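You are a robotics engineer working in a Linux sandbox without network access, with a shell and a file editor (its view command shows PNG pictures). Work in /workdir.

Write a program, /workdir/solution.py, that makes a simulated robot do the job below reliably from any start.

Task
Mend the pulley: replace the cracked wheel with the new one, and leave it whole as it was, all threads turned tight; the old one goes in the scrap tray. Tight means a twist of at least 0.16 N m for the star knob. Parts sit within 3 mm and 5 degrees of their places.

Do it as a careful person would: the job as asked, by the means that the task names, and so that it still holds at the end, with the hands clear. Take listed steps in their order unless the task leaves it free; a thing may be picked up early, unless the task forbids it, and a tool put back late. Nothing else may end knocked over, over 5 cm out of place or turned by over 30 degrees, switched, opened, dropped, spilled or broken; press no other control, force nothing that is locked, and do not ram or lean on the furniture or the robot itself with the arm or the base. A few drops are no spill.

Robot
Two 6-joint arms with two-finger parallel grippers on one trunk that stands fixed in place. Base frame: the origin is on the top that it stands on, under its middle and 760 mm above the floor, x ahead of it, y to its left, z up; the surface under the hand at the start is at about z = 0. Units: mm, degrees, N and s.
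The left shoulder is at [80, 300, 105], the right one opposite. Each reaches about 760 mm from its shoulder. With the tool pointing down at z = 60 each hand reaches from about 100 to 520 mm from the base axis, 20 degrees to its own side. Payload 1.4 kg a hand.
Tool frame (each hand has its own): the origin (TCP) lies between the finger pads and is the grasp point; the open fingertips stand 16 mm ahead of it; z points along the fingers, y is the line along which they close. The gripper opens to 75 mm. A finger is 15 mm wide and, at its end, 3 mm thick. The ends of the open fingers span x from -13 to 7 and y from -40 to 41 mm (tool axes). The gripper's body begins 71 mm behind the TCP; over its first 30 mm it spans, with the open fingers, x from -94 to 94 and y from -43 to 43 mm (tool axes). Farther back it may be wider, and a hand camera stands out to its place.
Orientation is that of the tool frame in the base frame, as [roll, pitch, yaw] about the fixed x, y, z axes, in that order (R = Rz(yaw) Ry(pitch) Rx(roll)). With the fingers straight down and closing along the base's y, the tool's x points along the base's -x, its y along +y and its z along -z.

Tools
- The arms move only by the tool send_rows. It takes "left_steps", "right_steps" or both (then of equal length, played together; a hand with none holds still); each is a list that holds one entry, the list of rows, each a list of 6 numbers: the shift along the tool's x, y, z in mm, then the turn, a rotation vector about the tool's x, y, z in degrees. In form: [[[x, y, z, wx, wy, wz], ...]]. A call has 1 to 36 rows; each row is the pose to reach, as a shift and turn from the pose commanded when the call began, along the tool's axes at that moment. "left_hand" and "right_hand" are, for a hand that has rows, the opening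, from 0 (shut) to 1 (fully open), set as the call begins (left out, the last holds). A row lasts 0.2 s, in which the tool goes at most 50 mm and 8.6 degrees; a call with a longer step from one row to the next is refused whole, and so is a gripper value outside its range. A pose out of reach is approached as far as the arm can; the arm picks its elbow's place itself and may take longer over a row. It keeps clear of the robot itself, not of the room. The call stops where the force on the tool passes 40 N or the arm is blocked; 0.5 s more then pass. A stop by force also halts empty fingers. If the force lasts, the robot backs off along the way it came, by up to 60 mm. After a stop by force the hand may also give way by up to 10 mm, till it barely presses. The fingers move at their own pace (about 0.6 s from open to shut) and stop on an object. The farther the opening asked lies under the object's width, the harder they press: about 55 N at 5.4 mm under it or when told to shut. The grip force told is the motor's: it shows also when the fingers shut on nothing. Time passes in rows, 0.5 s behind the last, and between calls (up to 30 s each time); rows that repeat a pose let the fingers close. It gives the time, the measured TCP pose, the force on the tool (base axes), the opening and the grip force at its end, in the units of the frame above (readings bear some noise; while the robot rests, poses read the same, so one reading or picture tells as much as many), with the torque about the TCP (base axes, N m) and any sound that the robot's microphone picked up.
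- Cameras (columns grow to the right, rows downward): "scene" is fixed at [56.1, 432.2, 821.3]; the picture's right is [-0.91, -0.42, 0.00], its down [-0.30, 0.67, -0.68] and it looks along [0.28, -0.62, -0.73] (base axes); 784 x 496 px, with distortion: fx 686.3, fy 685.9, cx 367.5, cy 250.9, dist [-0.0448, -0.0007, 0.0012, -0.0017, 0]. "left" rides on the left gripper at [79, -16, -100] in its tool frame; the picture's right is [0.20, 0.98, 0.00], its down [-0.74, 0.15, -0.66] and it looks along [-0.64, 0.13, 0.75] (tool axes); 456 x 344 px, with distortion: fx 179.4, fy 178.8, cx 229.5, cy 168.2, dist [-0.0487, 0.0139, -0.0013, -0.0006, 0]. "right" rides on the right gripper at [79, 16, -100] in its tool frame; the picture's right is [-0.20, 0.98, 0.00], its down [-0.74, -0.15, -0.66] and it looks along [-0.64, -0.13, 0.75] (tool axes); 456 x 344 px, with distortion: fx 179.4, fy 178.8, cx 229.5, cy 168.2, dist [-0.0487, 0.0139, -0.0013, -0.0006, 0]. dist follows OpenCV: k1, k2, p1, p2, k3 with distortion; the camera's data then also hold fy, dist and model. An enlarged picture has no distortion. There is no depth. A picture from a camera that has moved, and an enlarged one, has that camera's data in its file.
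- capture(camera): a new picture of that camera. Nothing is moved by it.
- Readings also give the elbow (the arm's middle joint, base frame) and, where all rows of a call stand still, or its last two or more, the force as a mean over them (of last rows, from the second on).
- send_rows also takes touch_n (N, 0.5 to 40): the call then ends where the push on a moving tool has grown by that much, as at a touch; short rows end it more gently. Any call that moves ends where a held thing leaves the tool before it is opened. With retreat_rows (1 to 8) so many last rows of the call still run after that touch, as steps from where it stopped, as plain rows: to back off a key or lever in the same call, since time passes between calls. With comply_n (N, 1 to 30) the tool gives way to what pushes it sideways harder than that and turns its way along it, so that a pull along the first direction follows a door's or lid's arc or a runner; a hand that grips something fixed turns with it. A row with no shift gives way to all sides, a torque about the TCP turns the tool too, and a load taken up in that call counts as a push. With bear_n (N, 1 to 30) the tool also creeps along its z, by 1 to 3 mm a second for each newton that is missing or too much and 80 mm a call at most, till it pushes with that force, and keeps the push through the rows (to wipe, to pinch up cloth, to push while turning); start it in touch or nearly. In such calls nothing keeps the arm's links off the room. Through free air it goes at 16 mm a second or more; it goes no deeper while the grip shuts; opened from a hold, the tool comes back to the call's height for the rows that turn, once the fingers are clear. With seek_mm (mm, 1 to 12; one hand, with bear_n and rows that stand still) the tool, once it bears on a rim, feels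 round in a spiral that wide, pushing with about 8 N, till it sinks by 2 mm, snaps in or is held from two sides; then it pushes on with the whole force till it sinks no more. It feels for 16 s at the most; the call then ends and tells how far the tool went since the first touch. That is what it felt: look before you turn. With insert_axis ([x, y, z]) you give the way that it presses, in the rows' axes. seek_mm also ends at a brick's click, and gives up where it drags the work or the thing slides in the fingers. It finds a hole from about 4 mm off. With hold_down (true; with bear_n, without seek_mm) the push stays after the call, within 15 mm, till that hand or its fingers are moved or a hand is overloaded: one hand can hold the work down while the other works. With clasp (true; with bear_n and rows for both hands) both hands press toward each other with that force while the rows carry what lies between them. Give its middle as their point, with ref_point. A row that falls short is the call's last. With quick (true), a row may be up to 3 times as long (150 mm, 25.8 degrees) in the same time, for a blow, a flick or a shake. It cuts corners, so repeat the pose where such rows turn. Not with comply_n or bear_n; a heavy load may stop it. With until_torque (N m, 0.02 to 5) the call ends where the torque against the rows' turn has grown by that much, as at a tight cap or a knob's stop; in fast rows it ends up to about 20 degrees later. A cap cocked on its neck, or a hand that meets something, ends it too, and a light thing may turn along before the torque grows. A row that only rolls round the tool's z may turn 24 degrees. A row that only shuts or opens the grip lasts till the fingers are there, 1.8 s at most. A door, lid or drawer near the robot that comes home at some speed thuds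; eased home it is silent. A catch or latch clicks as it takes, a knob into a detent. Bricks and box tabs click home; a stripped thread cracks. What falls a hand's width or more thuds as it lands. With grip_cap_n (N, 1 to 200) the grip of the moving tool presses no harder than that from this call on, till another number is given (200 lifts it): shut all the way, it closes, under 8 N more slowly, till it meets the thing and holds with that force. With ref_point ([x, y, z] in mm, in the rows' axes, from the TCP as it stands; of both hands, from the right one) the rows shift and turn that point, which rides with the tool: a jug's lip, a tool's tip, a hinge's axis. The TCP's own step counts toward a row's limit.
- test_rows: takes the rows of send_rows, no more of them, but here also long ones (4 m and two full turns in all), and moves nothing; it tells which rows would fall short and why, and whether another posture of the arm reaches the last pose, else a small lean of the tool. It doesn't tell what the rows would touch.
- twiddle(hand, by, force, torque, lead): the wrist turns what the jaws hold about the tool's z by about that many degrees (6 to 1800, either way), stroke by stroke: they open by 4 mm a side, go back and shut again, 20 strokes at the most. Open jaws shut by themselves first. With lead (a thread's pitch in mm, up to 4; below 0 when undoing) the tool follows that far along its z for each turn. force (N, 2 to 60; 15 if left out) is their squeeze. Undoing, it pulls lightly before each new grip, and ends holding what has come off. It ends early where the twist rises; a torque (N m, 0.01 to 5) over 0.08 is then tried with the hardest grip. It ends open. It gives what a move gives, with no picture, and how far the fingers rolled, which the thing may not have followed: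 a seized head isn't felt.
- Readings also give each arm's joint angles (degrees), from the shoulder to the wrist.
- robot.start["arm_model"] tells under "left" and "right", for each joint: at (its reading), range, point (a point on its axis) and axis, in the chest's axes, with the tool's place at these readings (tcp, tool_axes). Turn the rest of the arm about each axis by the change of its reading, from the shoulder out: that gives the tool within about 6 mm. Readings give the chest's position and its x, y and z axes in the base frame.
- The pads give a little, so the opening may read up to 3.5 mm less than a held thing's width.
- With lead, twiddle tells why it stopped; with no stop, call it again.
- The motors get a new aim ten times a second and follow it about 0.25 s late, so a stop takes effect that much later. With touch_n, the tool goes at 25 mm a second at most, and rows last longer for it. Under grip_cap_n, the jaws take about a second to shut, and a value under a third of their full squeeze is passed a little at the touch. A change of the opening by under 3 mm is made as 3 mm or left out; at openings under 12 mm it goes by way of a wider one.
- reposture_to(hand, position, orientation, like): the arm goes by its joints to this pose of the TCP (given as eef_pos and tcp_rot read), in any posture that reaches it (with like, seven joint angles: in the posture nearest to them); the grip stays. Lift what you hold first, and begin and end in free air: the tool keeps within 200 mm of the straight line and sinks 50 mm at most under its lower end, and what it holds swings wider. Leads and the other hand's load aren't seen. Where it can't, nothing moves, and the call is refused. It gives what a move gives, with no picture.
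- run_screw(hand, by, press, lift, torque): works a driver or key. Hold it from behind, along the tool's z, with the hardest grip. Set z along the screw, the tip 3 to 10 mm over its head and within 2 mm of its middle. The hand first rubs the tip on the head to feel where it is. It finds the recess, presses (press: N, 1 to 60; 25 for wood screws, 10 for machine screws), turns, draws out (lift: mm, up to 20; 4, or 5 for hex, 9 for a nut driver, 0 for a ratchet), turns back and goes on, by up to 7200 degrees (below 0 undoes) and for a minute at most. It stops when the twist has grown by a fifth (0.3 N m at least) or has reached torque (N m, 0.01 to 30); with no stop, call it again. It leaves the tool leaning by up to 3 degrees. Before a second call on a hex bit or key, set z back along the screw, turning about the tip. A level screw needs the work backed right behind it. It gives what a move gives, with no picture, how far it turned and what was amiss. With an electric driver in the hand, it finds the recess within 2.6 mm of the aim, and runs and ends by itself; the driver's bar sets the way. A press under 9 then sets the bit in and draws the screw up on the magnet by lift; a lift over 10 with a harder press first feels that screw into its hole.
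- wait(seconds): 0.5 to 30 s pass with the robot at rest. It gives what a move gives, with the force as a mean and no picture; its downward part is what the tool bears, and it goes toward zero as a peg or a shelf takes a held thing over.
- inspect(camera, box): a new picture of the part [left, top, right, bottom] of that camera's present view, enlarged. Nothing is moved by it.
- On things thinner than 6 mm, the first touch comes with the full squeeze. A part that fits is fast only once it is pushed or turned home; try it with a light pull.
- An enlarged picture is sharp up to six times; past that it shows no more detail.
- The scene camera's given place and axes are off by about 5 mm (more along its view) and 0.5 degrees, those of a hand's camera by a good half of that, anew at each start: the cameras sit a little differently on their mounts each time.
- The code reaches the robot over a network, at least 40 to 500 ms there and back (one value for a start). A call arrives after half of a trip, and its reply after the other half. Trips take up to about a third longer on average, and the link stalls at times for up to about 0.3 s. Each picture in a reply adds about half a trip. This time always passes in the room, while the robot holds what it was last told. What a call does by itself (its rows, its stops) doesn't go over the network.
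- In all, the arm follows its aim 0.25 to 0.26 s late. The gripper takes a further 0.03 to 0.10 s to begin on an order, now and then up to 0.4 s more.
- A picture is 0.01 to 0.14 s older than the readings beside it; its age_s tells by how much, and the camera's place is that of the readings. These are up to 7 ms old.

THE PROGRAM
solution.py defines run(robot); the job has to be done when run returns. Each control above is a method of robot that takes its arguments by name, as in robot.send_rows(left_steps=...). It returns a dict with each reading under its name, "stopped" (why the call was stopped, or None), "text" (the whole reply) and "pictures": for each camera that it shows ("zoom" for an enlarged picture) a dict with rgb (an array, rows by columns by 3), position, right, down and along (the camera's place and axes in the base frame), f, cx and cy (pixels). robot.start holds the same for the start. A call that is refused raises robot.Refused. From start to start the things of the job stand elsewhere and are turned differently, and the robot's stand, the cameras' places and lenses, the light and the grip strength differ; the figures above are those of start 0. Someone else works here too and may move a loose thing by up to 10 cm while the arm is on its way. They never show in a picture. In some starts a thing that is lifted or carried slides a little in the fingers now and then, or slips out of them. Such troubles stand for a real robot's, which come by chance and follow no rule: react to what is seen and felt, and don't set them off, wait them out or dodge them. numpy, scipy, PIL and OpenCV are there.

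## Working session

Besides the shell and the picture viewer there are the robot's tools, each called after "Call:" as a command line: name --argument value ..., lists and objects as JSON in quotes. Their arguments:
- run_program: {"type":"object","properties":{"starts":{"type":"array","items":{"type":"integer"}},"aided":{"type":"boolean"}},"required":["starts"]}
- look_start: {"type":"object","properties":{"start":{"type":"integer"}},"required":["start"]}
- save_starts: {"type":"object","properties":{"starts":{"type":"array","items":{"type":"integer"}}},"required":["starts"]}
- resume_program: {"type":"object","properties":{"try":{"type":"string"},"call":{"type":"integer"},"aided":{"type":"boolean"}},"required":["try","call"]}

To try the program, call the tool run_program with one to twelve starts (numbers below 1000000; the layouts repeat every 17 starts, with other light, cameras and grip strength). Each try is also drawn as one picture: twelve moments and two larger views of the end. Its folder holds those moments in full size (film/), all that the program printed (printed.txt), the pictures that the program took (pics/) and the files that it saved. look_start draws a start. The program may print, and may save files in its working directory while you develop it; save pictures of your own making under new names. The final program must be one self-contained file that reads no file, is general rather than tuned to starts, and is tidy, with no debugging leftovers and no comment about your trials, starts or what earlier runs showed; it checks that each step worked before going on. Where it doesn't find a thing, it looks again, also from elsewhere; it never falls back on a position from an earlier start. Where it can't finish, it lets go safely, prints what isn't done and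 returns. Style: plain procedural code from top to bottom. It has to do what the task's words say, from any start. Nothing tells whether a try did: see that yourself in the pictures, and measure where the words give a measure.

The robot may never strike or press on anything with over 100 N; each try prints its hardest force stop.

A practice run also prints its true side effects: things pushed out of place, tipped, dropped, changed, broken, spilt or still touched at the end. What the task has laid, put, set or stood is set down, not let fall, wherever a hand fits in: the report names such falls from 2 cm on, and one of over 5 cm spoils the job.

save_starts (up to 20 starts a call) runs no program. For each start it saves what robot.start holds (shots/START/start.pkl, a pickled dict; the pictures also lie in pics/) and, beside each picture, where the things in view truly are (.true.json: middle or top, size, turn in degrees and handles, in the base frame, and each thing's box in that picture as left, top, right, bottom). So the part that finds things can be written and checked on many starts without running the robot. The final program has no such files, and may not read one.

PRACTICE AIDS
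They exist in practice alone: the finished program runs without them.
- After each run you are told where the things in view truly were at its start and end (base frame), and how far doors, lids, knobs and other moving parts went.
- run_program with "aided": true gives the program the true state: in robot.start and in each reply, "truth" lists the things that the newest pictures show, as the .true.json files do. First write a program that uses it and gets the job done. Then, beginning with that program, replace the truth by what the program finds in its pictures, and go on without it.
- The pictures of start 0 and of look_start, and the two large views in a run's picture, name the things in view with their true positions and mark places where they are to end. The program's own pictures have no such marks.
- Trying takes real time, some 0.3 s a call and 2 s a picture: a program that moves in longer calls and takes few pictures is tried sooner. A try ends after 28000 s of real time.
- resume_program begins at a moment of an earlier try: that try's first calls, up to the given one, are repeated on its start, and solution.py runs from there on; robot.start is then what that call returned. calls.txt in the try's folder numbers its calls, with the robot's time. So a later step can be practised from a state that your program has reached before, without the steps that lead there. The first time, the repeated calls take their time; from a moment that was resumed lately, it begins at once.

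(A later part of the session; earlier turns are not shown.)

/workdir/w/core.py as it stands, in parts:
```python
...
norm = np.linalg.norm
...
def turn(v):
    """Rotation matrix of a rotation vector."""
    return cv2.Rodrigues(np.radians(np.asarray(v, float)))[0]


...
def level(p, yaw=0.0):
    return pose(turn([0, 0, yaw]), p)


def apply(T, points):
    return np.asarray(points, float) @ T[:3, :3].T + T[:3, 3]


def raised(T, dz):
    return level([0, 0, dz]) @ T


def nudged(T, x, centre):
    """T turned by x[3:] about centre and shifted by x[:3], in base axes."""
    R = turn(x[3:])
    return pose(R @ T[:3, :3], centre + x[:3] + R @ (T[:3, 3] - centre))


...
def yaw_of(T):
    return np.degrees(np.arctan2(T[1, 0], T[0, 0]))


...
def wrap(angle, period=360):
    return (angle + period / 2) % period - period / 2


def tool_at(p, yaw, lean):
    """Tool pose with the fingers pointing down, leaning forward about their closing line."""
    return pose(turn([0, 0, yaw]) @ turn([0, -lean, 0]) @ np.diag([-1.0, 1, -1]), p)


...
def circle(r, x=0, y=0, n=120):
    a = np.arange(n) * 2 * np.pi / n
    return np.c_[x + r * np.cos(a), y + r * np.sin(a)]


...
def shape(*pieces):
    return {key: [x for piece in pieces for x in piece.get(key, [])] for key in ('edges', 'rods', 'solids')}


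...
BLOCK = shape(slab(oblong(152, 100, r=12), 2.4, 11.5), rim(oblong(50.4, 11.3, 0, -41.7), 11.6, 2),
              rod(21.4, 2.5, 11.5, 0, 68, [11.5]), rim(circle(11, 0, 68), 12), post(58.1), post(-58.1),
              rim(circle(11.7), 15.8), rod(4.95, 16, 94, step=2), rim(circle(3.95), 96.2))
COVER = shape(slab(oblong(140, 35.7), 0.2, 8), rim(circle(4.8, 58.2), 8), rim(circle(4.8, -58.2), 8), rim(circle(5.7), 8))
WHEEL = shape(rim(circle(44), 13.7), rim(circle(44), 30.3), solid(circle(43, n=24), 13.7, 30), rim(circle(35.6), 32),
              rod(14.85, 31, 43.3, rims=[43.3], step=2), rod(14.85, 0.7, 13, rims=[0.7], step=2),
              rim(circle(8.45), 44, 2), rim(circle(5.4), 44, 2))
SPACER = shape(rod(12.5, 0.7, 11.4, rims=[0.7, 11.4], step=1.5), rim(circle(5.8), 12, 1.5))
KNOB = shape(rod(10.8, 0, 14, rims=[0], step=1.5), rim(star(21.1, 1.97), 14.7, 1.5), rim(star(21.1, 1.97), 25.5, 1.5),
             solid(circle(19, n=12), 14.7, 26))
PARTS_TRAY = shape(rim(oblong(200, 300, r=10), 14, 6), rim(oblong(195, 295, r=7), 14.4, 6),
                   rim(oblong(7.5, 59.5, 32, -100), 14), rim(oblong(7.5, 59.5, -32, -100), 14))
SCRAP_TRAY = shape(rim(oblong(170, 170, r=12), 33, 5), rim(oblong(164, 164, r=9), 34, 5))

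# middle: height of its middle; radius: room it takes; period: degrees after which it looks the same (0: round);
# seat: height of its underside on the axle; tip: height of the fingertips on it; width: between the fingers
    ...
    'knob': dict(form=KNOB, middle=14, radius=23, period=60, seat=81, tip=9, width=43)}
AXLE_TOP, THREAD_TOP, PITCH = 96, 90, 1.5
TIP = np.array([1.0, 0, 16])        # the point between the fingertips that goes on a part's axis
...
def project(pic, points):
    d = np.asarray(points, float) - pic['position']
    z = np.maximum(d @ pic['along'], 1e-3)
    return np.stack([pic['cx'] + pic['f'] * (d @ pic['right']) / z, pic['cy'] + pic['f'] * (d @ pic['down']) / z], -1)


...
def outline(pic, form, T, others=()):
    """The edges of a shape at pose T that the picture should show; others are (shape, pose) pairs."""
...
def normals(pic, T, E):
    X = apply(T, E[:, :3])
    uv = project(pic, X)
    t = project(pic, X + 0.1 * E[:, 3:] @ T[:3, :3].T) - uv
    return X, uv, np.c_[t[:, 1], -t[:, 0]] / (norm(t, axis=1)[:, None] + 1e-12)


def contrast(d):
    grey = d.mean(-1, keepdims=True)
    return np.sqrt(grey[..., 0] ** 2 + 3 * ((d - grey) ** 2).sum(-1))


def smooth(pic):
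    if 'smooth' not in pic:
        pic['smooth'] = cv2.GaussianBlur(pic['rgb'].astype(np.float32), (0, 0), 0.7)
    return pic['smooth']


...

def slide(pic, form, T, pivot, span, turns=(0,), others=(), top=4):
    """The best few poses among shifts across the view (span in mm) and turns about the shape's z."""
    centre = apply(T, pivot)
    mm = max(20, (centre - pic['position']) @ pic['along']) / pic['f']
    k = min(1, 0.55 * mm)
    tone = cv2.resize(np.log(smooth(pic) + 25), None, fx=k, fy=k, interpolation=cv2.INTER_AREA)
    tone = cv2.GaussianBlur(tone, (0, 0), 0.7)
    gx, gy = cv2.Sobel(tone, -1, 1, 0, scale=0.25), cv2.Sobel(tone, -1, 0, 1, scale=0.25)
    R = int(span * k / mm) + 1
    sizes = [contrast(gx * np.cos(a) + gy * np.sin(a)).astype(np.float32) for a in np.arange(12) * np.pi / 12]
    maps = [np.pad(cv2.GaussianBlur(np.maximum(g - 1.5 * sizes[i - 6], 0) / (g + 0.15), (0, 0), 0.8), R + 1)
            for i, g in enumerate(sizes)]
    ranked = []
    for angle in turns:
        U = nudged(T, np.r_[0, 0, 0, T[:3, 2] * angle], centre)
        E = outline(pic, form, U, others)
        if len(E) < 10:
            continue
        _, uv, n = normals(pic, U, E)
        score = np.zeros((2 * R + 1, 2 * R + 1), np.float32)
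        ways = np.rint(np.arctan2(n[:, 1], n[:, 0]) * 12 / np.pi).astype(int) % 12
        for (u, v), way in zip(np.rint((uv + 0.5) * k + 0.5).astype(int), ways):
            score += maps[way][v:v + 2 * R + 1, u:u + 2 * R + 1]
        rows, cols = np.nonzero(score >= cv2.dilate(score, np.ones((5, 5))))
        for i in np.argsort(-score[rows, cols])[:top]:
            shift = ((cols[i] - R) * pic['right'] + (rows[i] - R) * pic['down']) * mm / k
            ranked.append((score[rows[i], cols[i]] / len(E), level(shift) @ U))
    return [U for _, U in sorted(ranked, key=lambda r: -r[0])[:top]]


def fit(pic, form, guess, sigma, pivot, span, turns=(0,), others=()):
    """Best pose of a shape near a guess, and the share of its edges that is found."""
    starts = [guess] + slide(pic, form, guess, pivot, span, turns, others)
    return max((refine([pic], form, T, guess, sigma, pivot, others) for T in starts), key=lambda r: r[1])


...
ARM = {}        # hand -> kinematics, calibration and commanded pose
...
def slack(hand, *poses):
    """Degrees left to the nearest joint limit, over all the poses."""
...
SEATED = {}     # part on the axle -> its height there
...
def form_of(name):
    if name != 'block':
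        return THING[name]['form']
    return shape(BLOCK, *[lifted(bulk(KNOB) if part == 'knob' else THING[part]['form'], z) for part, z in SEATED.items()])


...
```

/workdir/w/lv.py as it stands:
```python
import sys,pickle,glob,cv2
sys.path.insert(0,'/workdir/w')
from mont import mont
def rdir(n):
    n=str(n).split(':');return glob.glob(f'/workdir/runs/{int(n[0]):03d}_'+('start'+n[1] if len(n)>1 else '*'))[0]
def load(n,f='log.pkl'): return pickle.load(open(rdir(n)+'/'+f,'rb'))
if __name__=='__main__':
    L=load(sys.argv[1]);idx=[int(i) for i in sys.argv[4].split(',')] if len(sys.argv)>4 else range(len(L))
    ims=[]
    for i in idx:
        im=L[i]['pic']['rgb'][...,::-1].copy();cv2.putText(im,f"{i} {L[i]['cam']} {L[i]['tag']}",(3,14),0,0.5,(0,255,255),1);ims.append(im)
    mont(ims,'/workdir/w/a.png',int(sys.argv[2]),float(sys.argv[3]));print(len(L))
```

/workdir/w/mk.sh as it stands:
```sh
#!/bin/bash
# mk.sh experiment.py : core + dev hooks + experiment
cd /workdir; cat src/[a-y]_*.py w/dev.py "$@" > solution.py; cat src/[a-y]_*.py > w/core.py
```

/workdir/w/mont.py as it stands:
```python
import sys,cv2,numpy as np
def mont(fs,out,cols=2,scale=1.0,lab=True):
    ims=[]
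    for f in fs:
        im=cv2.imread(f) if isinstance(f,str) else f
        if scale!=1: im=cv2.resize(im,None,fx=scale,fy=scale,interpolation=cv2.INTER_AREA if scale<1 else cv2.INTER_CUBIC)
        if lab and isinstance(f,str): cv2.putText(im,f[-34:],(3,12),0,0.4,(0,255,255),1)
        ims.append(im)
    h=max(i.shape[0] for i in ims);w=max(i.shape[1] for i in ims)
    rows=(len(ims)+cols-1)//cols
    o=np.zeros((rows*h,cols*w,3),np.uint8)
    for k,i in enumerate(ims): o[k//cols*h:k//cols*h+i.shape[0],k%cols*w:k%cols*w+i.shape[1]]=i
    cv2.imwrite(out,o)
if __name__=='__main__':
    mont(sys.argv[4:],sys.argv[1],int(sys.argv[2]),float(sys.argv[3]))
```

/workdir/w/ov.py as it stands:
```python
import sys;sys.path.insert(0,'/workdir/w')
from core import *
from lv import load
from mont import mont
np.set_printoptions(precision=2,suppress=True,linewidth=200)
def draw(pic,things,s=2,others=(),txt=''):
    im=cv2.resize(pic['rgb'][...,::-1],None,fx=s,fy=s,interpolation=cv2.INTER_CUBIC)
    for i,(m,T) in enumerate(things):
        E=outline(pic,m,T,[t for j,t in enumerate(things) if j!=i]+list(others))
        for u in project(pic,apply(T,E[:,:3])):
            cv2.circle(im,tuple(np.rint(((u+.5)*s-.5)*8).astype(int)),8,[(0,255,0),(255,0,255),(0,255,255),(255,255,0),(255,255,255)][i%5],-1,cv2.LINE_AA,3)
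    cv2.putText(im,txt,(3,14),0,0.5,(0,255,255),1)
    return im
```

```bash
cd /workdir; cat runs/013_start6/printed.txt | grep -v "fit #.*knob" | sed 's/err \[[^]]*\]//' | cut -c1-230
```

```text
wall 09:47:58
pressed 2 t=853.9 [224.   13.1 113.6 -56.7  20.9  -0.8]  F [0.7, 1.0, 5.9] T [-0.01, 0.09, -0.07] g 42.2 28.5 
pressed 4 t=855.1 [223.9  13.1 113.6 -55.3  21.   -0.8]  F [1.6, 0.9, 9.1] T [-0.02, 0.18, -0.16] g 42.2 29.5 
pressed 6 t=856.4 [224.1  13.  113.6 -54.8  21.1  -0.5]  F [0.6, 1.4, 4.3] T [-0.03, 0.11, -0.38] g 42.2 28.1 
pressed 8 t=857.6 [224.6  12.6 113.6 -53.3  20.9  -0.4]  F [-0.2, 0.4, 6.7] T [0.07, -0.03, -0.41] g 41.9 28.3 
pressed 4 t=858.8 [225.3  12.7 113.3 -53.4  20.9  -0.5]  F [-0.5, 1.2, 5.7] T [0.03, -0.04, 0.07] g 41.9 27.9 
pressed 0 t=860.0 [225.6  12.8 113.2 -57.4  20.9  -0.4]  F [-1.0, 1.5, 6.7] T [-0.09, 0.1, 0.06] g 41.9 28.2 
eased t=861.2 [225.4  12.7 113.6 -57.5  21.   -0.4]  F [-0.6, 1.9, 0.2] T [-0.12, 0.07, 0.07] g 41.9 28.2 
eased 3 t=862.4 [225.2  12.7 113.7 -56.4  20.9  -0.6]  F [0.5, -1.1, 4.2] T [0.12, -0.14, -0.05] g 41.9 27.9 
eased 6 t=863.6 [225.5  12.8 113.8 -53.3  21.   -0.6]  F [-0.5, -1.3, 1.0] T [0.2, -0.32, -0.11] g 41.9 28.4 
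eased 9 t=864.8 [224.7  12.  113.9 -52.2  21.2  -0.4]  F [1.0, -1.6, 3.8] T [0.05, -0.04, -0.4] g 41.9 27.8 
eased 0 t=866.2 [225.6  12.5 113.8 -57.2  21.   -0.5]  F [0.0, 1.3, 1.3] T [-0.14, 0.14, 0.09] g 41.9 27.7 
pull t=867.4 [226.1  12.4 114.6 -57.5  20.8  -0.5]  F [-1.3, 1.3, -9.2] T [-0.11, -0.01, 0.08] g 41.9 27.6 
down t=868.6 [225.3  12.5 113.6 -57.6  20.9  -0.6]  F [0.4, -1.6, 4.9] T [0.05, 0.16, 0.03] g 41.9 28.1 
cw -3 t=869.8 [225.3  12.5 113.6 -60.1  20.8  -0.7]  F [0.1, 1.2, 3.4] T [-0.02, 0.27, 0.1] g 41.9 27.4 
cw -10 t=871.2 [225.7  12.8 113.5 -67.2  21.1  -0.7]  F [1.5, -0.9, 5.6] T [0.01, 0.24, 0.1] g 41.9 27.6 
cw -30 t=873.0 [227.5  13.4 113.5 -87.1  21.2  -0.7]  F [-0.9, 2.0, 1.4] T [0.06, 0.25, 0.05] g 41.9 27.5 
cw -60 t=875.2 [ 229.6   12.8  113.  -117.3   20.9   -0.5]  F [-1.6, 1.8, 1.2] T [0.03, 0.16, 0.06] g 41.9 27.4 
     fit #0 left block 0.89 [227.7   8.4   0.2] yaw -117.8 tilt 0.8 d [ 0.4 -0.3 -0.9  0.2  0.1 -0.3]
knob 0 [-0.4  0.3 90.2] -6.850020954626953
stroke 0 t=888.7 [ 231.    14.1  115.  -118.8   19.8   -0.1]  F [-2.6, 2.4, -0.6] T [-0.07, -0.03, 0.08] g 42.2 12.4 
stroke 1 t=901.5 [ 230.7   14.   114.8 -118.4   19.9   -0.3]  F [-1.9, 0.8, 0.7] T [0.11, 0.12, 0.03] g 42.5 11.3 
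stroke 2 t=914.2 [ 230.6   13.9  114.7 -118.5   19.9   -0.2]  F [-0.7, 2.7, 0.0] T [0.2, 0.16, 0.06] g 42.5 10.8 
stroke 3 t=926.8 [ 230.3   13.6  113.1 -118.3   19.5   -0.1]  F [-0.6, 1.7, 0.8] T [0.17, 0.17, 0.05] g 42.5 13.2 
     fit #2 left block 0.88 [227.5   8.6   0.2] yaw -117.9 tilt 0.7 d [-0.2  0.2  0.   0.   0.1 -0.1]
knob 4 [-0.3  0.4 88.1] -2.3478811935726482
stroke 4 t=940.5 [ 230.4   13.7  113.  -118.7   19.6   -0.1]  F [-0.7, 1.7, 0.4] T [0.1, 0.11, 0.05] g 42.5 9.8 
stroke 5 t=953.4 [ 230.5   13.7  112.7 -118.7   19.9   -0.2]  F [-2.3, 1.8, 0.2] T [0.03, 0.0, 0.07] g 42.5 13.4 
stroke 6 t=966.2 [ 230.7   13.8  111.2 -118.4   19.8   -0.3]  F [-1.5, 2.0, 0.7] T [0.14, 0.11, 0.05] g 42.5 11.1 
stroke 7 t=979.0 [ 230.8   14.3  110.9 -118.3   19.7   -0.2]  F [-1.1, 2.0, -0.7] T [0.16, 0.03, 0.06] g 42.5 14.5 
     fit #4 left block 0.88 [227.5   8.4   0.4] yaw -117.9 tilt 0.8 d [ 0.  -0.   0.2 -0.1 -0.   0. ]
knob 8 [-0.4  0.3 86.2] 2.93965603403042
stroke 8 t=992.7 [ 230.4   14.1  110.8 -118.6   19.6   -0.2]  F [-1.4, 2.1, -0.1] T [0.03, 0.15, 0.04] g 42.5 9.8 
stroke 9 t=1005.6 [ 230.7   14.1  110.9 -118.5   19.8   -0.2]  F [-0.5, 0.0, 0.0] T [0.1, 0.03, 0.05] g 42.2 9.4 
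stroke 10 t=1018.4 [ 230.5   13.8  109.8 -118.5   19.7   -0.1]  F [-1.3, 2.2, -0.5] T [0.11, 0.1, 0.04] g 42.2 9.3 
stroke 11 t=1031.3 [ 230.7   13.7  109.5 -118.6   19.7   -0.2]  F [-0.7, 0.3, 0.0] T [0.06, 0.05, 0.06] g 41.9 9.3 
     fit #6 left block 0.89 [227.6   8.3   0.2] yaw -117.9 tilt 0.7 d [ 0.1 -0.2 -0.2  0.1  0.  -0.1]
knob 12 [-0.5  0.3 84.5] 9.131972788869074
stroke 12 t=1045.2 [ 230.6   13.8  109.3 -118.7   19.5   -0.2]  F [-1.1, 1.6, -0.3] T [0.15, 0.07, 0.04] g 41.5 14.6 
stroke 13 t=1058.2 [ 229.9   13.2  108.7 -118.7   19.8   -0.2]  F [-1.9, 2.7, 0.7] T [-0.07, -0.09, 0.07] g 41.5 9.7 
stroke 14 t=1071.2 [ 230.3   14.   108.6 -118.3   19.5   -0. ]  F [-1.2, 1.7, 0.1] T [0.22, 0.23, 0.05] g 41.2 14.8 
stroke 15 t=1084.0 [ 230.5   14.   108.1 -118.6   19.9   -0.1]  F [-2.3, 2.0, -0.7] T [0.19, 0.02, 0.05] g 41.2 14.4 
     fit #8 left block 0.89 [227.7   8.5   0.4] yaw -117.9 tilt 0.8 d [ 0.1  0.2  0.2 -0.1 -0.   0. ]
knob 16 [-0.3  0.4 82. ] 14.9091631981298
stroke 16 t=1097.7 [ 230.6   13.7  106.7 -118.5   19.8   -0.1]  F [-1.2, 0.2, 0.7] T [0.23, 0.08, 0.07] g 41.5 14.7 
     fit #10 left block 0.88 [227.5   8.4   0.6] yaw -117.9 tilt 0.8 d [-0.2 -0.   0.2 -0.  -0.  -0. ]
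knob 17 [-0.3  0.4 81.6] 15.45967243298386
stroke 17 t=1112.6 [225.8  13.1 107.3 -65.3  19.6  -0.1]  F [-0.1, -1.5, -0.2] T [0.02, -0.17, -0.15] g 41.5 14.2 ['stopped in row 21 (left hand): the torque grew by the amount asked; the commanded pose is now the measured one']
checkpoint near call 600 t 1113.7
wall 721.1272265911102
open t=1118.6 [224.1   9.  106.6 -29.3  20.1  -0.7]  F [0.0, 1.2, -0.3] T [0.01, 0.05, -0.04] g 58.3 0.0 
shut t=1121.0 [224.3   9.9 106.1 -29.4  20.1  -0.2]  F [1.4, -1.4, 1.0] T [-0.09, 0.09, -0.11] g 41.5 28.6 
tight 2 t=1122.3 [224.6  10.2 105.9 -29.6  20.2  -0.3]  F [0.4, -3.3, 3.7] T [0.26, 0.0, 0.21] g 41.5 28.2 
tight 4 t=1123.5 [225.2  10.6 105.7 -31.1  20.4  -0.2]  F [-1.6, -0.3, 0.3] T [0.25, -0.08, 0.25] g 41.5 28.6 
tight 6 t=1124.8 [224.8  10.4 105.9 -33.   20.2  -0.2]  F [0.0, -1.9, 1.0] T [-0.05, 0.04, 0.26] g 41.5 28.2 
tight 8 t=1126.0 [224.9  10.8 105.9 -35.   20.3  -0.1]  F [1.1, -2.5, 2.6] T [-0.04, 0.03, 0.29] g 41.2 27.6 
   truth [('pulley cover', 230.0, 7.0, 76.0, -119.0, 0), ('star knob', 230.0, 7.0, 95.0, 36.0, 0)]
tight 10 t=1127.6 [224.9  10.9 105.8 -37.   20.5  -0.1]  F [0.8, -0.7, -0.1] T [0.02, 0.02, 0.3] g 41.2 27.7 
tight 12 t=1128.8 [225.5  11.2 105.9 -38.9  20.4  -0.1]  F [0.5, -1.9, 2.7] T [0.11, -0.07, 0.33] g 41.2 28.1 
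tight 14 t=1130.0 [225.4  11.  105.8 -40.8  20.   -0.1]  F [-2.0, 2.0, -0.6] T [-0.08, -0.08, 0.34] g 41.2 28.5 
tight 16 t=1131.2 [225.3  11.3 105.9 -42.4  20.1  -0.2]  F [0.0, -2.9, 3.0] T [-0.01, -0.02, 0.3] g 41.2 27.5 
   truth [('pulley cover', 230.0, 7.0, 76.0, -119.0, 0), ('star knob', 230.0, 7.0, 95.0, 30.0, 0)]
tight 18 t=1132.7 [225.5  11.4 106.  -44.6  20.1  -0.1]  F [0.5, -2.1, 2.3] T [0.04, -0.01, 0.35] g 41.2 28.0 
tight 20 t=1133.9 [225.4  11.5 105.9 -45.8  20.1  -0.2]  F [-0.9, -0.7, 0.1] T [-0.07, 0.0, 0.54] g 41.2 27.4 
tight 22 t=1135.2 [225.3  11.4 105.9 -47.1  19.9  -0.3]  F [-0.8, -0.8, 1.1] T [-0.02, 0.0, 0.56] g 41.2 26.6 
tight 24 t=1136.4 [225.4  11.8 106.  -48.9  20.   -0.3]  F [0.1, -2.4, 1.9] T [0.02, 0.0, 0.59] g 41.2 27.0 
   truth [('pulley cover', 230.0, 7.0, 76.0, -121.0, 0), ('star knob', 231.0, 7.0, 95.0, 25.0, 0)]
tight 26 t=1138.0 [225.9  12.2 106.  -51.3  19.8  -0.4]  F [-0.7, 0.2, 0.4] T [0.01, -0.02, 0.57] g 41.2 27.1 
tight 28 t=1139.2 [225.7  12.7 105.8 -53.   19.9  -0.5]  F [-0.5, -1.4, 2.8] T [0.1, -0.01, 0.61] g 41.2 27.4 
tight 30 t=1140.4 [225.9  12.9 105.6 -55.3  19.9  -0.4]  F [-1.7, 1.5, 0.0] T [-0.03, 0.03, 0.54] g 41.2 27.2 
tight 32 t=1141.6 [226.2  12.5 105.6 -57.5  19.8  -0.5]  F [-1.6, 1.6, 0.2] T [-0.13, 0.07, 0.53] g 41.2 26.8 
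   truth [('pulley cover', 231.0, 8.0, 76.0, -129.0, 0), ('star knob', 232.0, 8.0, 95.0, 17.0, 0)]
tight 34 t=1143.0 [226.5  12.9 105.6 -58.5  20.   -0.5]  F [0.5, -2.2, 2.8] T [0.06, 0.02, 0.62] g 41.2 26.7 
tight 36 t=1144.2 [227.   13.  105.5 -61.1  19.9  -0.4]  F [-1.2, 1.5, 1.0] T [-0.09, 0.03, 0.51] g 41.2 26.5 
tight 38 t=1145.4 [227.1  13.2 105.8 -62.8  19.9  -0.5]  F [0.1, -1.1, 2.6] T [0.07, 0.05, 0.63] g 41.2 26.8 
wall 851.9222679138184
```

```bash
cd /workdir && python3 - <<'EOF'
def sub(f,a,b):
    s=open(f).read();assert a in s,(f,a);open(f,'w').write(s.replace(a,b))
s=open('src/d_fit.py').read()
i=s.index('def slide(');j=s.index('def fit(')
s=s[:i]+'''def edge_maps(rgb):
    """How clearly each pixel lies on an edge, for twelve directions of its normal."""
    tone = cv2.GaussianBlur(np.log(rgb + 25), (0, 0), 0.7)
    gx, gy = cv2.Sobel(tone, -1, 1, 0, scale=0.25), cv2.Sobel(tone, -1, 0, 1, scale=0.25)
    sizes = [contrast(gx * np.cos(a) + gy * np.sin(a)).astype(np.float32) for a in np.arange(12) * np.pi / 12]
    return np.array([cv2.GaussianBlur(np.maximum(g - 1.5 * sizes[i - 6], 0) / (g + 0.15), (0, 0), 0.8)
                     for i, g in enumerate(sizes)])


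def best_shifts(maps, uv, n, R, top):
    """Scores and shifts, of up to R pixels, that lay points with normals n on the maps' edges."""
    score = np.zeros((2 * R + 1, 2 * R + 1), np.float32)
    ways = np.rint(np.arctan2(n[:, 1], n[:, 0]) * 12 / np.pi).astype(int) % 12
    for (u, v), way in zip(np.rint(uv).astype(int), ways):
        score += maps[way, v - R:v + R + 1, u - R:u + R + 1]
    rows, cols = np.nonzero(score >= cv2.dilate(score, np.ones((5, 5))))
    return [(score[rows[i], cols[i]] / len(uv), cols[i] - R, rows[i] - R) for i in np.argsort(-score[rows, cols])[:top]]


def slide(pic, form, T, pivot, span, turns, others, top=3):
    """The best few poses among shifts across the view (span in mm) and turns about the shape's z."""
    centre = apply(T, pivot)
    mm = max(20, (centre - pic['position']) @ pic['along']) / pic['f']
    k = min(1, 0.55 * mm)
    R = int(span * k / mm) + 1
    maps = edge_maps(cv2.resize(smooth(pic), None, fx=k, fy=k, interpolation=cv2.INTER_AREA))
    maps, ranked = np.pad(maps, [(0, 0), (R + 1, R + 1), (R + 1, R + 1)]), []
    for angle in turns:
        U = nudged(T, np.r_[0, 0, 0, T[:3, 2] * angle], centre)
        E = outline(pic, form, U, others)
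        if len(E) >= 10:
            _, uv, n = normals(pic, U, E)
            ranked += [(score, level((du * pic['right'] + dv * pic['down']) * mm / k) @ U)
                       for score, du, dv in best_shifts(maps, (uv + 0.5) * k + 0.5 + R, n, R, top)]
    return [U for _, U in sorted(ranked, key=lambda r: -r[0])[:top]]


def scan(pic, form, height, period, centre, span, top=5):
    """Likely poses of an upright shape within span of a point, going by its edges at one height."""
    E = np.vstack(form['edges'])
    E = E[np.abs(E[:, 2] - height) < 2]
    size = norm(E[:, :2], axis=1).max()
    k = np.clip(45 / size, 0.35, 0.7)
    half = int((span + size) * k) + 3
    steps = np.arange(-half, half + 1) / k
    grid = np.stack([*np.meshgrid(steps, steps), np.full((len(steps),) * 2, height)], -1) + centre
    uv = project(pic, grid).astype(np.float32)
    shown = ((uv > 2) & (uv < np.array(pic['rgb'].shape[1::-1]) - 3)).all(-1)
    blur = max(0.5, 0.4 * pic['f'] / norm(centre - pic['position']) / k)
    flat = cv2.remap(cv2.GaussianBlur(pic['rgb'].astype(np.float32), (0, 0), blur), uv[..., 0], uv[..., 1],
                     cv2.INTER_LINEAR, borderMode=cv2.BORDER_REPLICATE)
    maps, ranked, poses = edge_maps(flat) * shown, [], []
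    for yaw in np.arange(0, max(period, 1), 130 / (size * k)):
        R = turn([0, 0, yaw])[:2, :2]
        ranked += [(score, yaw, du, dv) for score, du, dv in
                   best_shifts(maps, E[:, :2] @ R.T * k + half, E[:, [4, 3]] * [1, -1] @ R.T, int(span * k), top)]
    for _, yaw, du, dv in sorted(ranked, reverse=True):
        T = level(centre + [du / k, dv / k, 0], yaw)
        if all(norm(T[:3, 3] - U[:3, 3]) > 15 or abs(wrap(yaw - yaw_of(U), period or 1)) > 25 for U in poses):
            poses.append(T)
        if len(poses) == top:
            break
    return poses


'''+s[j:]
open('src/d_fit.py','w').write(s)
sub('src/c_parts.py',open('src/c_parts.py').read().split('# middle:')[1].split('AXLE_TOP')[0],""" height of its middle; top: height of its widest upper edges; radius: room it takes;
# period: degrees after which it looks the same (0: round); paint: its colour and a ring (radius, height) that has it;
# seat: height of its underside on the axle; tip: height of the fingertips on it; width: between the fingers
THING = {
    'block': dict(form=BLOCK, middle=50, top=11.5, radius=90, period=360),
    'parts tray': dict(form=PARTS_TRAY, middle=14, top=14, radius=170, period=360),
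    'scrap tray': dict(form=SCRAP_TRAY, middle=34, top=33.5, radius=115, period=90, paint=('orange', 70, 25)),
    'old wheel': dict(form=WHEEL, middle=22, top=31, radius=45, period=0, paint=('pale', 39, 31),
                      seat=16, tip=35.5, width=29.5),
    'new wheel': dict(form=WHEEL, middle=22, top=31, radius=45, period=0, paint=('blue', 39, 31),
                      seat=16, tip=35.5, width=29.5),
    'spacer': dict(form=SPACER, middle=6, top=11.5, radius=13, period=0, paint=('brass', 9, 12),
                   seat=60, tip=3.5, width=25),
    'cover': dict(form=COVER, middle=4, top=8, radius=72, period=180, seat=72, tip=-3, width=36),
    'knob': dict(form=KNOB, middle=14, top=25.5, radius=23, period=60, paint=('red', 14, 26),
                 seat=81, tip=9, width=43)}
""")
EOF
w/mk.sh w/e4.py; cat > w/t12.py <<'EOF'
from ov import *
import core,time,pickle,json
TN={'block':'pulley cover','parts tray':'left pulley parts tray','scrap tray':'scrap tray','new wheel':'new wheel'}
core.SEATED.update({'old wheel':16,'spacer':60,'cover':72,'knob':81})
def undist(p):
    K=np.array([[p['f'],0,p['cx']],[0,p['fy'],p['cy']],[0,0,1]]);K2=K.copy();K2[1,1]=p['f']
    return dict(p,rgb=cv2.undistort(p['rgb'],K,np.array(p['dist']),None,K2))
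for s in range(17):
    st=pickle.load(open(f'/workdir/shots/{s}/start.pkl','rb'));pic=undist(st['pictures']['scene'])
    import glob
    tr={t['name']:t for f in glob.glob(f'/workdir/shots/{s}/pics/*.true.json') for t in json.load(open(f))['things'] if 'centre' in t}
    out=f'{s} {pic["position"]}'
    for n,tn in TN.items():
        t=THING[n];t0=time.time()
        C=scan(pic,t['form'],t['top'],t['period'],np.array([300.,0,4*(n=='new wheel')]),330)
        R=[fit(pic,form_of(n),T,[20,20,5,1,1,8],[0,0,t['middle']],10) for T in C]
        i=int(np.argmax([r[1] for r in R]));T,q=R[i];g=tr.get(tn)
        out+=f" | {n} #{i} q{q:.2f}/{sorted(r[1] for r in R)[-2]:.2f} "+(f"d{norm(T[:2,3]-g['centre'][:2]):.0f} y{wrap(yaw_of(T)-g['yaw'],t['period'] or 1):.0f}" if g else '?')+f' {time.time()-t0:.0f}s'
    print(out,flush=True)
EOF
cd w; python3 t12.py
```

```text
0 [ 56.1 432.2 821.3] | block #0 q0.85/0.77 d8 y-0 4s | parts tray #1 q0.51/0.50 d484 y179 3s | scrap tray #0 q0.83/0.83 d10 y0 2s | new wheel #1 q0.65/0.55 d254 y0 1s
1 [-41.1 813.5 933.6] | block #1 q0.82/0.42 d4 y0 4s | parts tray #1 q0.61/0.58 d4 y-1 3s | scrap tray #0 q0.81/0.81 d10 y0 2s | new wheel #0 q0.86/0.70 d2 y-0 1s
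2 [-419.6  778.4 1321. ] | block #0 q0.89/0.83 d2 y0 3s | parts tray #0 q0.66/0.58 d2 y-180 3s | scrap tray #1 q0.88/0.88 d3 y1 2s | new wheel #1 q0.62/0.59 d429 y-0 1s
3 [-168.6  300.8  788.6] | block #0 q0.89/0.32 d6 y0 3s | parts tray #2 q0.52/0.52 d359 y-88 2s | scrap tray #3 q0.90/0.88 d8 y1 1s | new wheel #0 q0.81/0.81 d7 y-0 1s
4 [ 18.5 -93.6 925.1] | block #0 q0.89/0.81 d16 y-0 3s | parts tray #0 q0.93/0.79 d16 y-1 2s | scrap tray #1 q0.79/0.78 d11 y-1 1s | new wheel #0 q0.94/0.56 d16 y0 1s
5 [-284.  -653.5  937.8] | block #0 q0.90/0.31 d11 y1 4s | parts tray #0 q0.90/0.89 d30 y0 3s | scrap tray #1 q0.73/0.55 d437 y12 2s | new wheel #1 q0.74/0.74 d309 y-0 2s
6 [-101.2  663.7 1049.8] | block #0 q0.86/0.34 d4 y-0 4s | parts tray #2 q0.53/0.49 d487 y-96 3s | scrap tray #0 q0.83/0.83 d3 y0 2s | new wheel #0 q0.85/0.56 d4 y-0 2s
7 [-309.  -506.8 1104.9] | block #0 q0.92/0.49 d15 y-0 5s | parts tray #0 q0.92/0.85 d14 y-0 3s | scrap tray #0 q0.68/0.68 d9 y-1 2s | new wheel #0 q0.71/0.64 d14 y0 1s
8 [ -87.4 -452.3  753.5] | block #0 q0.91/0.50 d4 y-0 4s | parts tray #0 q0.94/0.85 d6 y0 3s | scrap tray #2 q0.72/0.69 d420 y4 2s | new wheel #0 q0.79/0.79 d5 y0 2s
9 [ 55.8 113.1 997.7] | block #0 q0.95/0.87 d4 y-0 4s | parts tray #1 q0.57/0.57 d9 y-179 3s | scrap tray #3 q0.89/0.88 d11 y-0 2s | new wheel #1 q0.74/0.57 d7 y-0 1s
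10 [-309.6  589.7  943.9] | block #0 q0.90/0.84 d14 y-0 4s | parts tray #4 q0.63/0.62 d11 y-180 3s | scrap tray #0 q0.88/0.88 d11 y1 2s | new wheel #3 q0.62/0.60 d251 y-0 2s
11 [240.7  98.3 976.1] | block #0 q0.96/0.87 d10 y-1 5s | parts tray #0 q0.80/0.68 d10 y-1 3s | scrap tray #2 q0.80/0.65 d11 y0 1s | new wheel #0 q0.85/0.55 d10 y0 1s
12 [-692.3  886.   978.6] | block #0 q0.90/0.85 d19 y0 5s | parts tray #4 q0.74/0.69 d435 y-89 3s | scrap tray #2 q0.95/0.93 d18 y-0 2s | new wheel #0 q0.75/0.75 d20 y-0 2s
13 [ -84.7 -730.9 1019.5] | block #1 q0.68/0.41 d10 y-1 5s | parts tray #0 q0.87/0.87 d12 y1 3s | scrap tray #0 q0.58/0.50 d35 y-6 2s | new wheel #0 q0.70/0.70 d10 y0 1s
14 [-366.4  997.5 1241.4] | block #0 q0.90/0.44 d1 y0 4s | parts tray #0 q0.71/0.70 d8 y-1 3s | scrap tray #1 q0.90/0.89 d15 y0 2s | new wheel #1 q0.65/0.65 d451 y0 1s
15 [-257.3 -710.6  948.3] | block #0 q0.88/0.80 d14 y0 4s | parts tray #0 q0.87/0.87 d14 y-0 3s | scrap tray #1 q0.54/0.54 d8 y-0 2s | new wheel #0 q0.75/0.75 d36 y0 1s
16 [-205.3  350.7  795.6] | block #0 q0.86/0.36 d2 y-0 4s | parts tray #4 q0.77/0.53 d3 y-0 3s | scrap tray #0 q0.84/0.84 d10 y-0 2s | new wheel #0 q0.98/0.98 d2 y-0 1s
```

```bash
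cd /workdir && cat > w/t13.py <<'EOF'
from ov import *
import core,pickle,json,glob
def undist(p):
    K=np.array([[p['f'],0,p['cx']],[0,p['fy'],p['cy']],[0,0,1]]);K2=K.copy();K2[1,1]=p['f']
    return dict(p,rgb=cv2.undistort(p['rgb'],K,np.array(p['dist']),None,K2))
def samp(pic,name,T):
    _,r,z=THING[name]['paint'];uv=np.rint(project(pic,apply(T,np.c_[circle(r,n=24),np.full(24,z)]))).astype(int)
    h,w=pic['rgb'].shape[:2];uv=uv[(uv>=0).all(1)&(uv<[w,h]).all(1)];c=pic['rgb'][uv[:,1],uv[:,0]]
    hsv=cv2.cvtColor(c[None].astype(np.float32)/255,cv2.COLOR_RGB2HSV)[0];hsv[:,0]=wrap(hsv[:,0]-90)+90;return np.median(hsv,0)
core.SEATED.update({'old wheel':16,'spacer':60,'cover':72,'knob':81})
out={k:[] for k in('knob','old wheel','scrap tray','new wheel','table','spacer')}
for s in range(17):
    st=pickle.load(open(f'/workdir/shots/{s}/start.pkl','rb'));pic=undist(st['pictures']['scene'])
    tr={t['name']:t for f in glob.glob(f'/workdir/shots/{s}/pics/*.true.json') for t in json.load(open(f))['things'] if 'centre' in t}
    g=tr['pulley cover'];B,q=fit(pic,form_of('block'),level(g['centre'][:2]+[0],g['yaw']),[20,20,5,1,1,8],[0,0,50],25)
    out['knob'].append(samp(pic,'knob',raised(B,81)));out['old wheel'].append(samp(pic,'old wheel',raised(B,16)));out['table'].append(samp(pic,'spacer',level([-110,0,0])@B))
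    for n in('scrap tray','new wheel'):
        if n in tr:
            g=tr[n];T,q=fit(pic,form_of(n),level(g['centre'][:2]+[g['foot_top_z'][0]],g['yaw']),[20,20,5,1,1,8],[0,0,30],25)
            if q>.7: out[n].append(samp(pic,n,T))
for l in load(12):
    for n,T,q,g,S in l['fits']:
        if n=='spacer': out[n].append(samp(l['pic'],n,T))
for k,v in out.items(): print(k,' '.join(f'{a[0]:.0f}/{a[1]:.2f}' for a in v))
core.ARM.update(load(10,'arm.pkl'))
for h in('left','right'):
    print(h,core.ARM[h]['range'].tolist());o=core.ARM[h]['points'][0]
    for lean in (0,10,20,30,40):
        print(' lean',lean,end=': ')
        for z in (25,110,150,190):
            for ry in (0,-60 if h=='left' else 60,-90 if h=='left' else 90):
                ok=[r for r in range(40,620,20) if slack(h,tool_at([o[0]+r,o[1],z],ry,lean))>3]
                print(f'z{z}y{ry}:',(min(ok),max(ok)) if ok else None,end=' ')
        print()
    break
EOF
cd w; python3 t13.py
```

```text
knob 2/0.69 3/0.72 3/0.72 0/0.65 3/0.70 3/0.68 3/0.71 2/0.66 4/0.75 3/0.69 5/0.72 5/0.69 3/0.68 3/0.69 3/0.67 3/0.72 3/0.68
old wheel 48/0.13 36/0.23 36/0.24 78/0.06 47/0.20 47/0.16 44/0.19 35/0.18 36/0.27 50/0.17 42/0.26 40/0.21 35/0.19 42/0.14 37/0.17 35/0.24 49/0.16
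scrap tray 21/0.83 20/0.88 20/0.83 22/0.76 22/0.84 20/0.79 21/0.83 20/0.79 21/0.82 21/0.79 20/0.79
new wheel 221/0.62 220/0.67 219/0.68 220/0.68 220/0.62 221/0.68 218/0.65 219/0.66 221/0.61 221/0.63 220/0.73 220/0.70 219/0.65
table 41/0.29 35/0.35 35/0.35 44/0.18 40/0.33 41/0.28 39/0.30 141/0.10 35/0.42 41/0.29 38/0.37 37/0.34 34/0.34 41/0.28 35/0.30 36/0.35 41/0.28
spacer 44/0.66 41/0.66 44/0.59 44/0.59 44/0.67
left [[-148.0, 173.0], [-88.0, 118.0], [2.0, 175.0], [-88.0, 88.0], [2.0, 178.0], [-118.0, 118.0]]
 lean 0: z25y0: (40, 440) z25y-60: (40, 480) z25y-90: (40, 500) z110y0: (80, 380) z110y-60: (80, 400) z110y-90: (100, 420) z150y0: (140, 300) z150y-60: (160, 320) z150y-90: (180, 360) z190y0: None z190y-60: None z190y-90: None 
 lean 10: z25y0: (40, 500) z25y-60: (40, 500) z25y-90: (40, 500) z110y0: (60, 460) z110y-60: (80, 440) z110y-90: (120, 420) z150y0: (100, 400) z150y-60: (140, 380) z150y-90: (200, 340) z190y0: (180, 340) z190y-60: None z190y-90: None 
 lean 20: z25y0: (40, 540) z25y-60: (40, 520) z25y-90: (60, 480) z110y0: (60, 500) z110y-60: (100, 480) z110y-90: (140, 420) z150y0: (80, 480) z150y-60: (140, 440) z150y-90: (220, 320) z190y0: (120, 440) z190y-60: (220, 360) z190y-90: None 
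 lean 30: z25y0: (60, 580) z25y-60: (60, 540) z25y-90: (120, 480) z110y0: (60, 540) z110y-60: (120, 500) z110y-90: (160, 400) z150y0: (80, 520) z150y-60: (140, 460) z150y-90: None z190y0: (100, 500) z190y-60: (200, 420) z190y-90: None 
 lean 40: z25y0: (120, 600) z25y-60: (100, 560) z25y-90: (220, 460) z110y0: (60, 600) z110y-60: (140, 520) z110y-90: (220, 360) z150y0: (60, 580) z150y-60: (160, 500) z150y-90: None z190y0: (80, 560) z190y-60: (200, 460) z190y-90: None 
```

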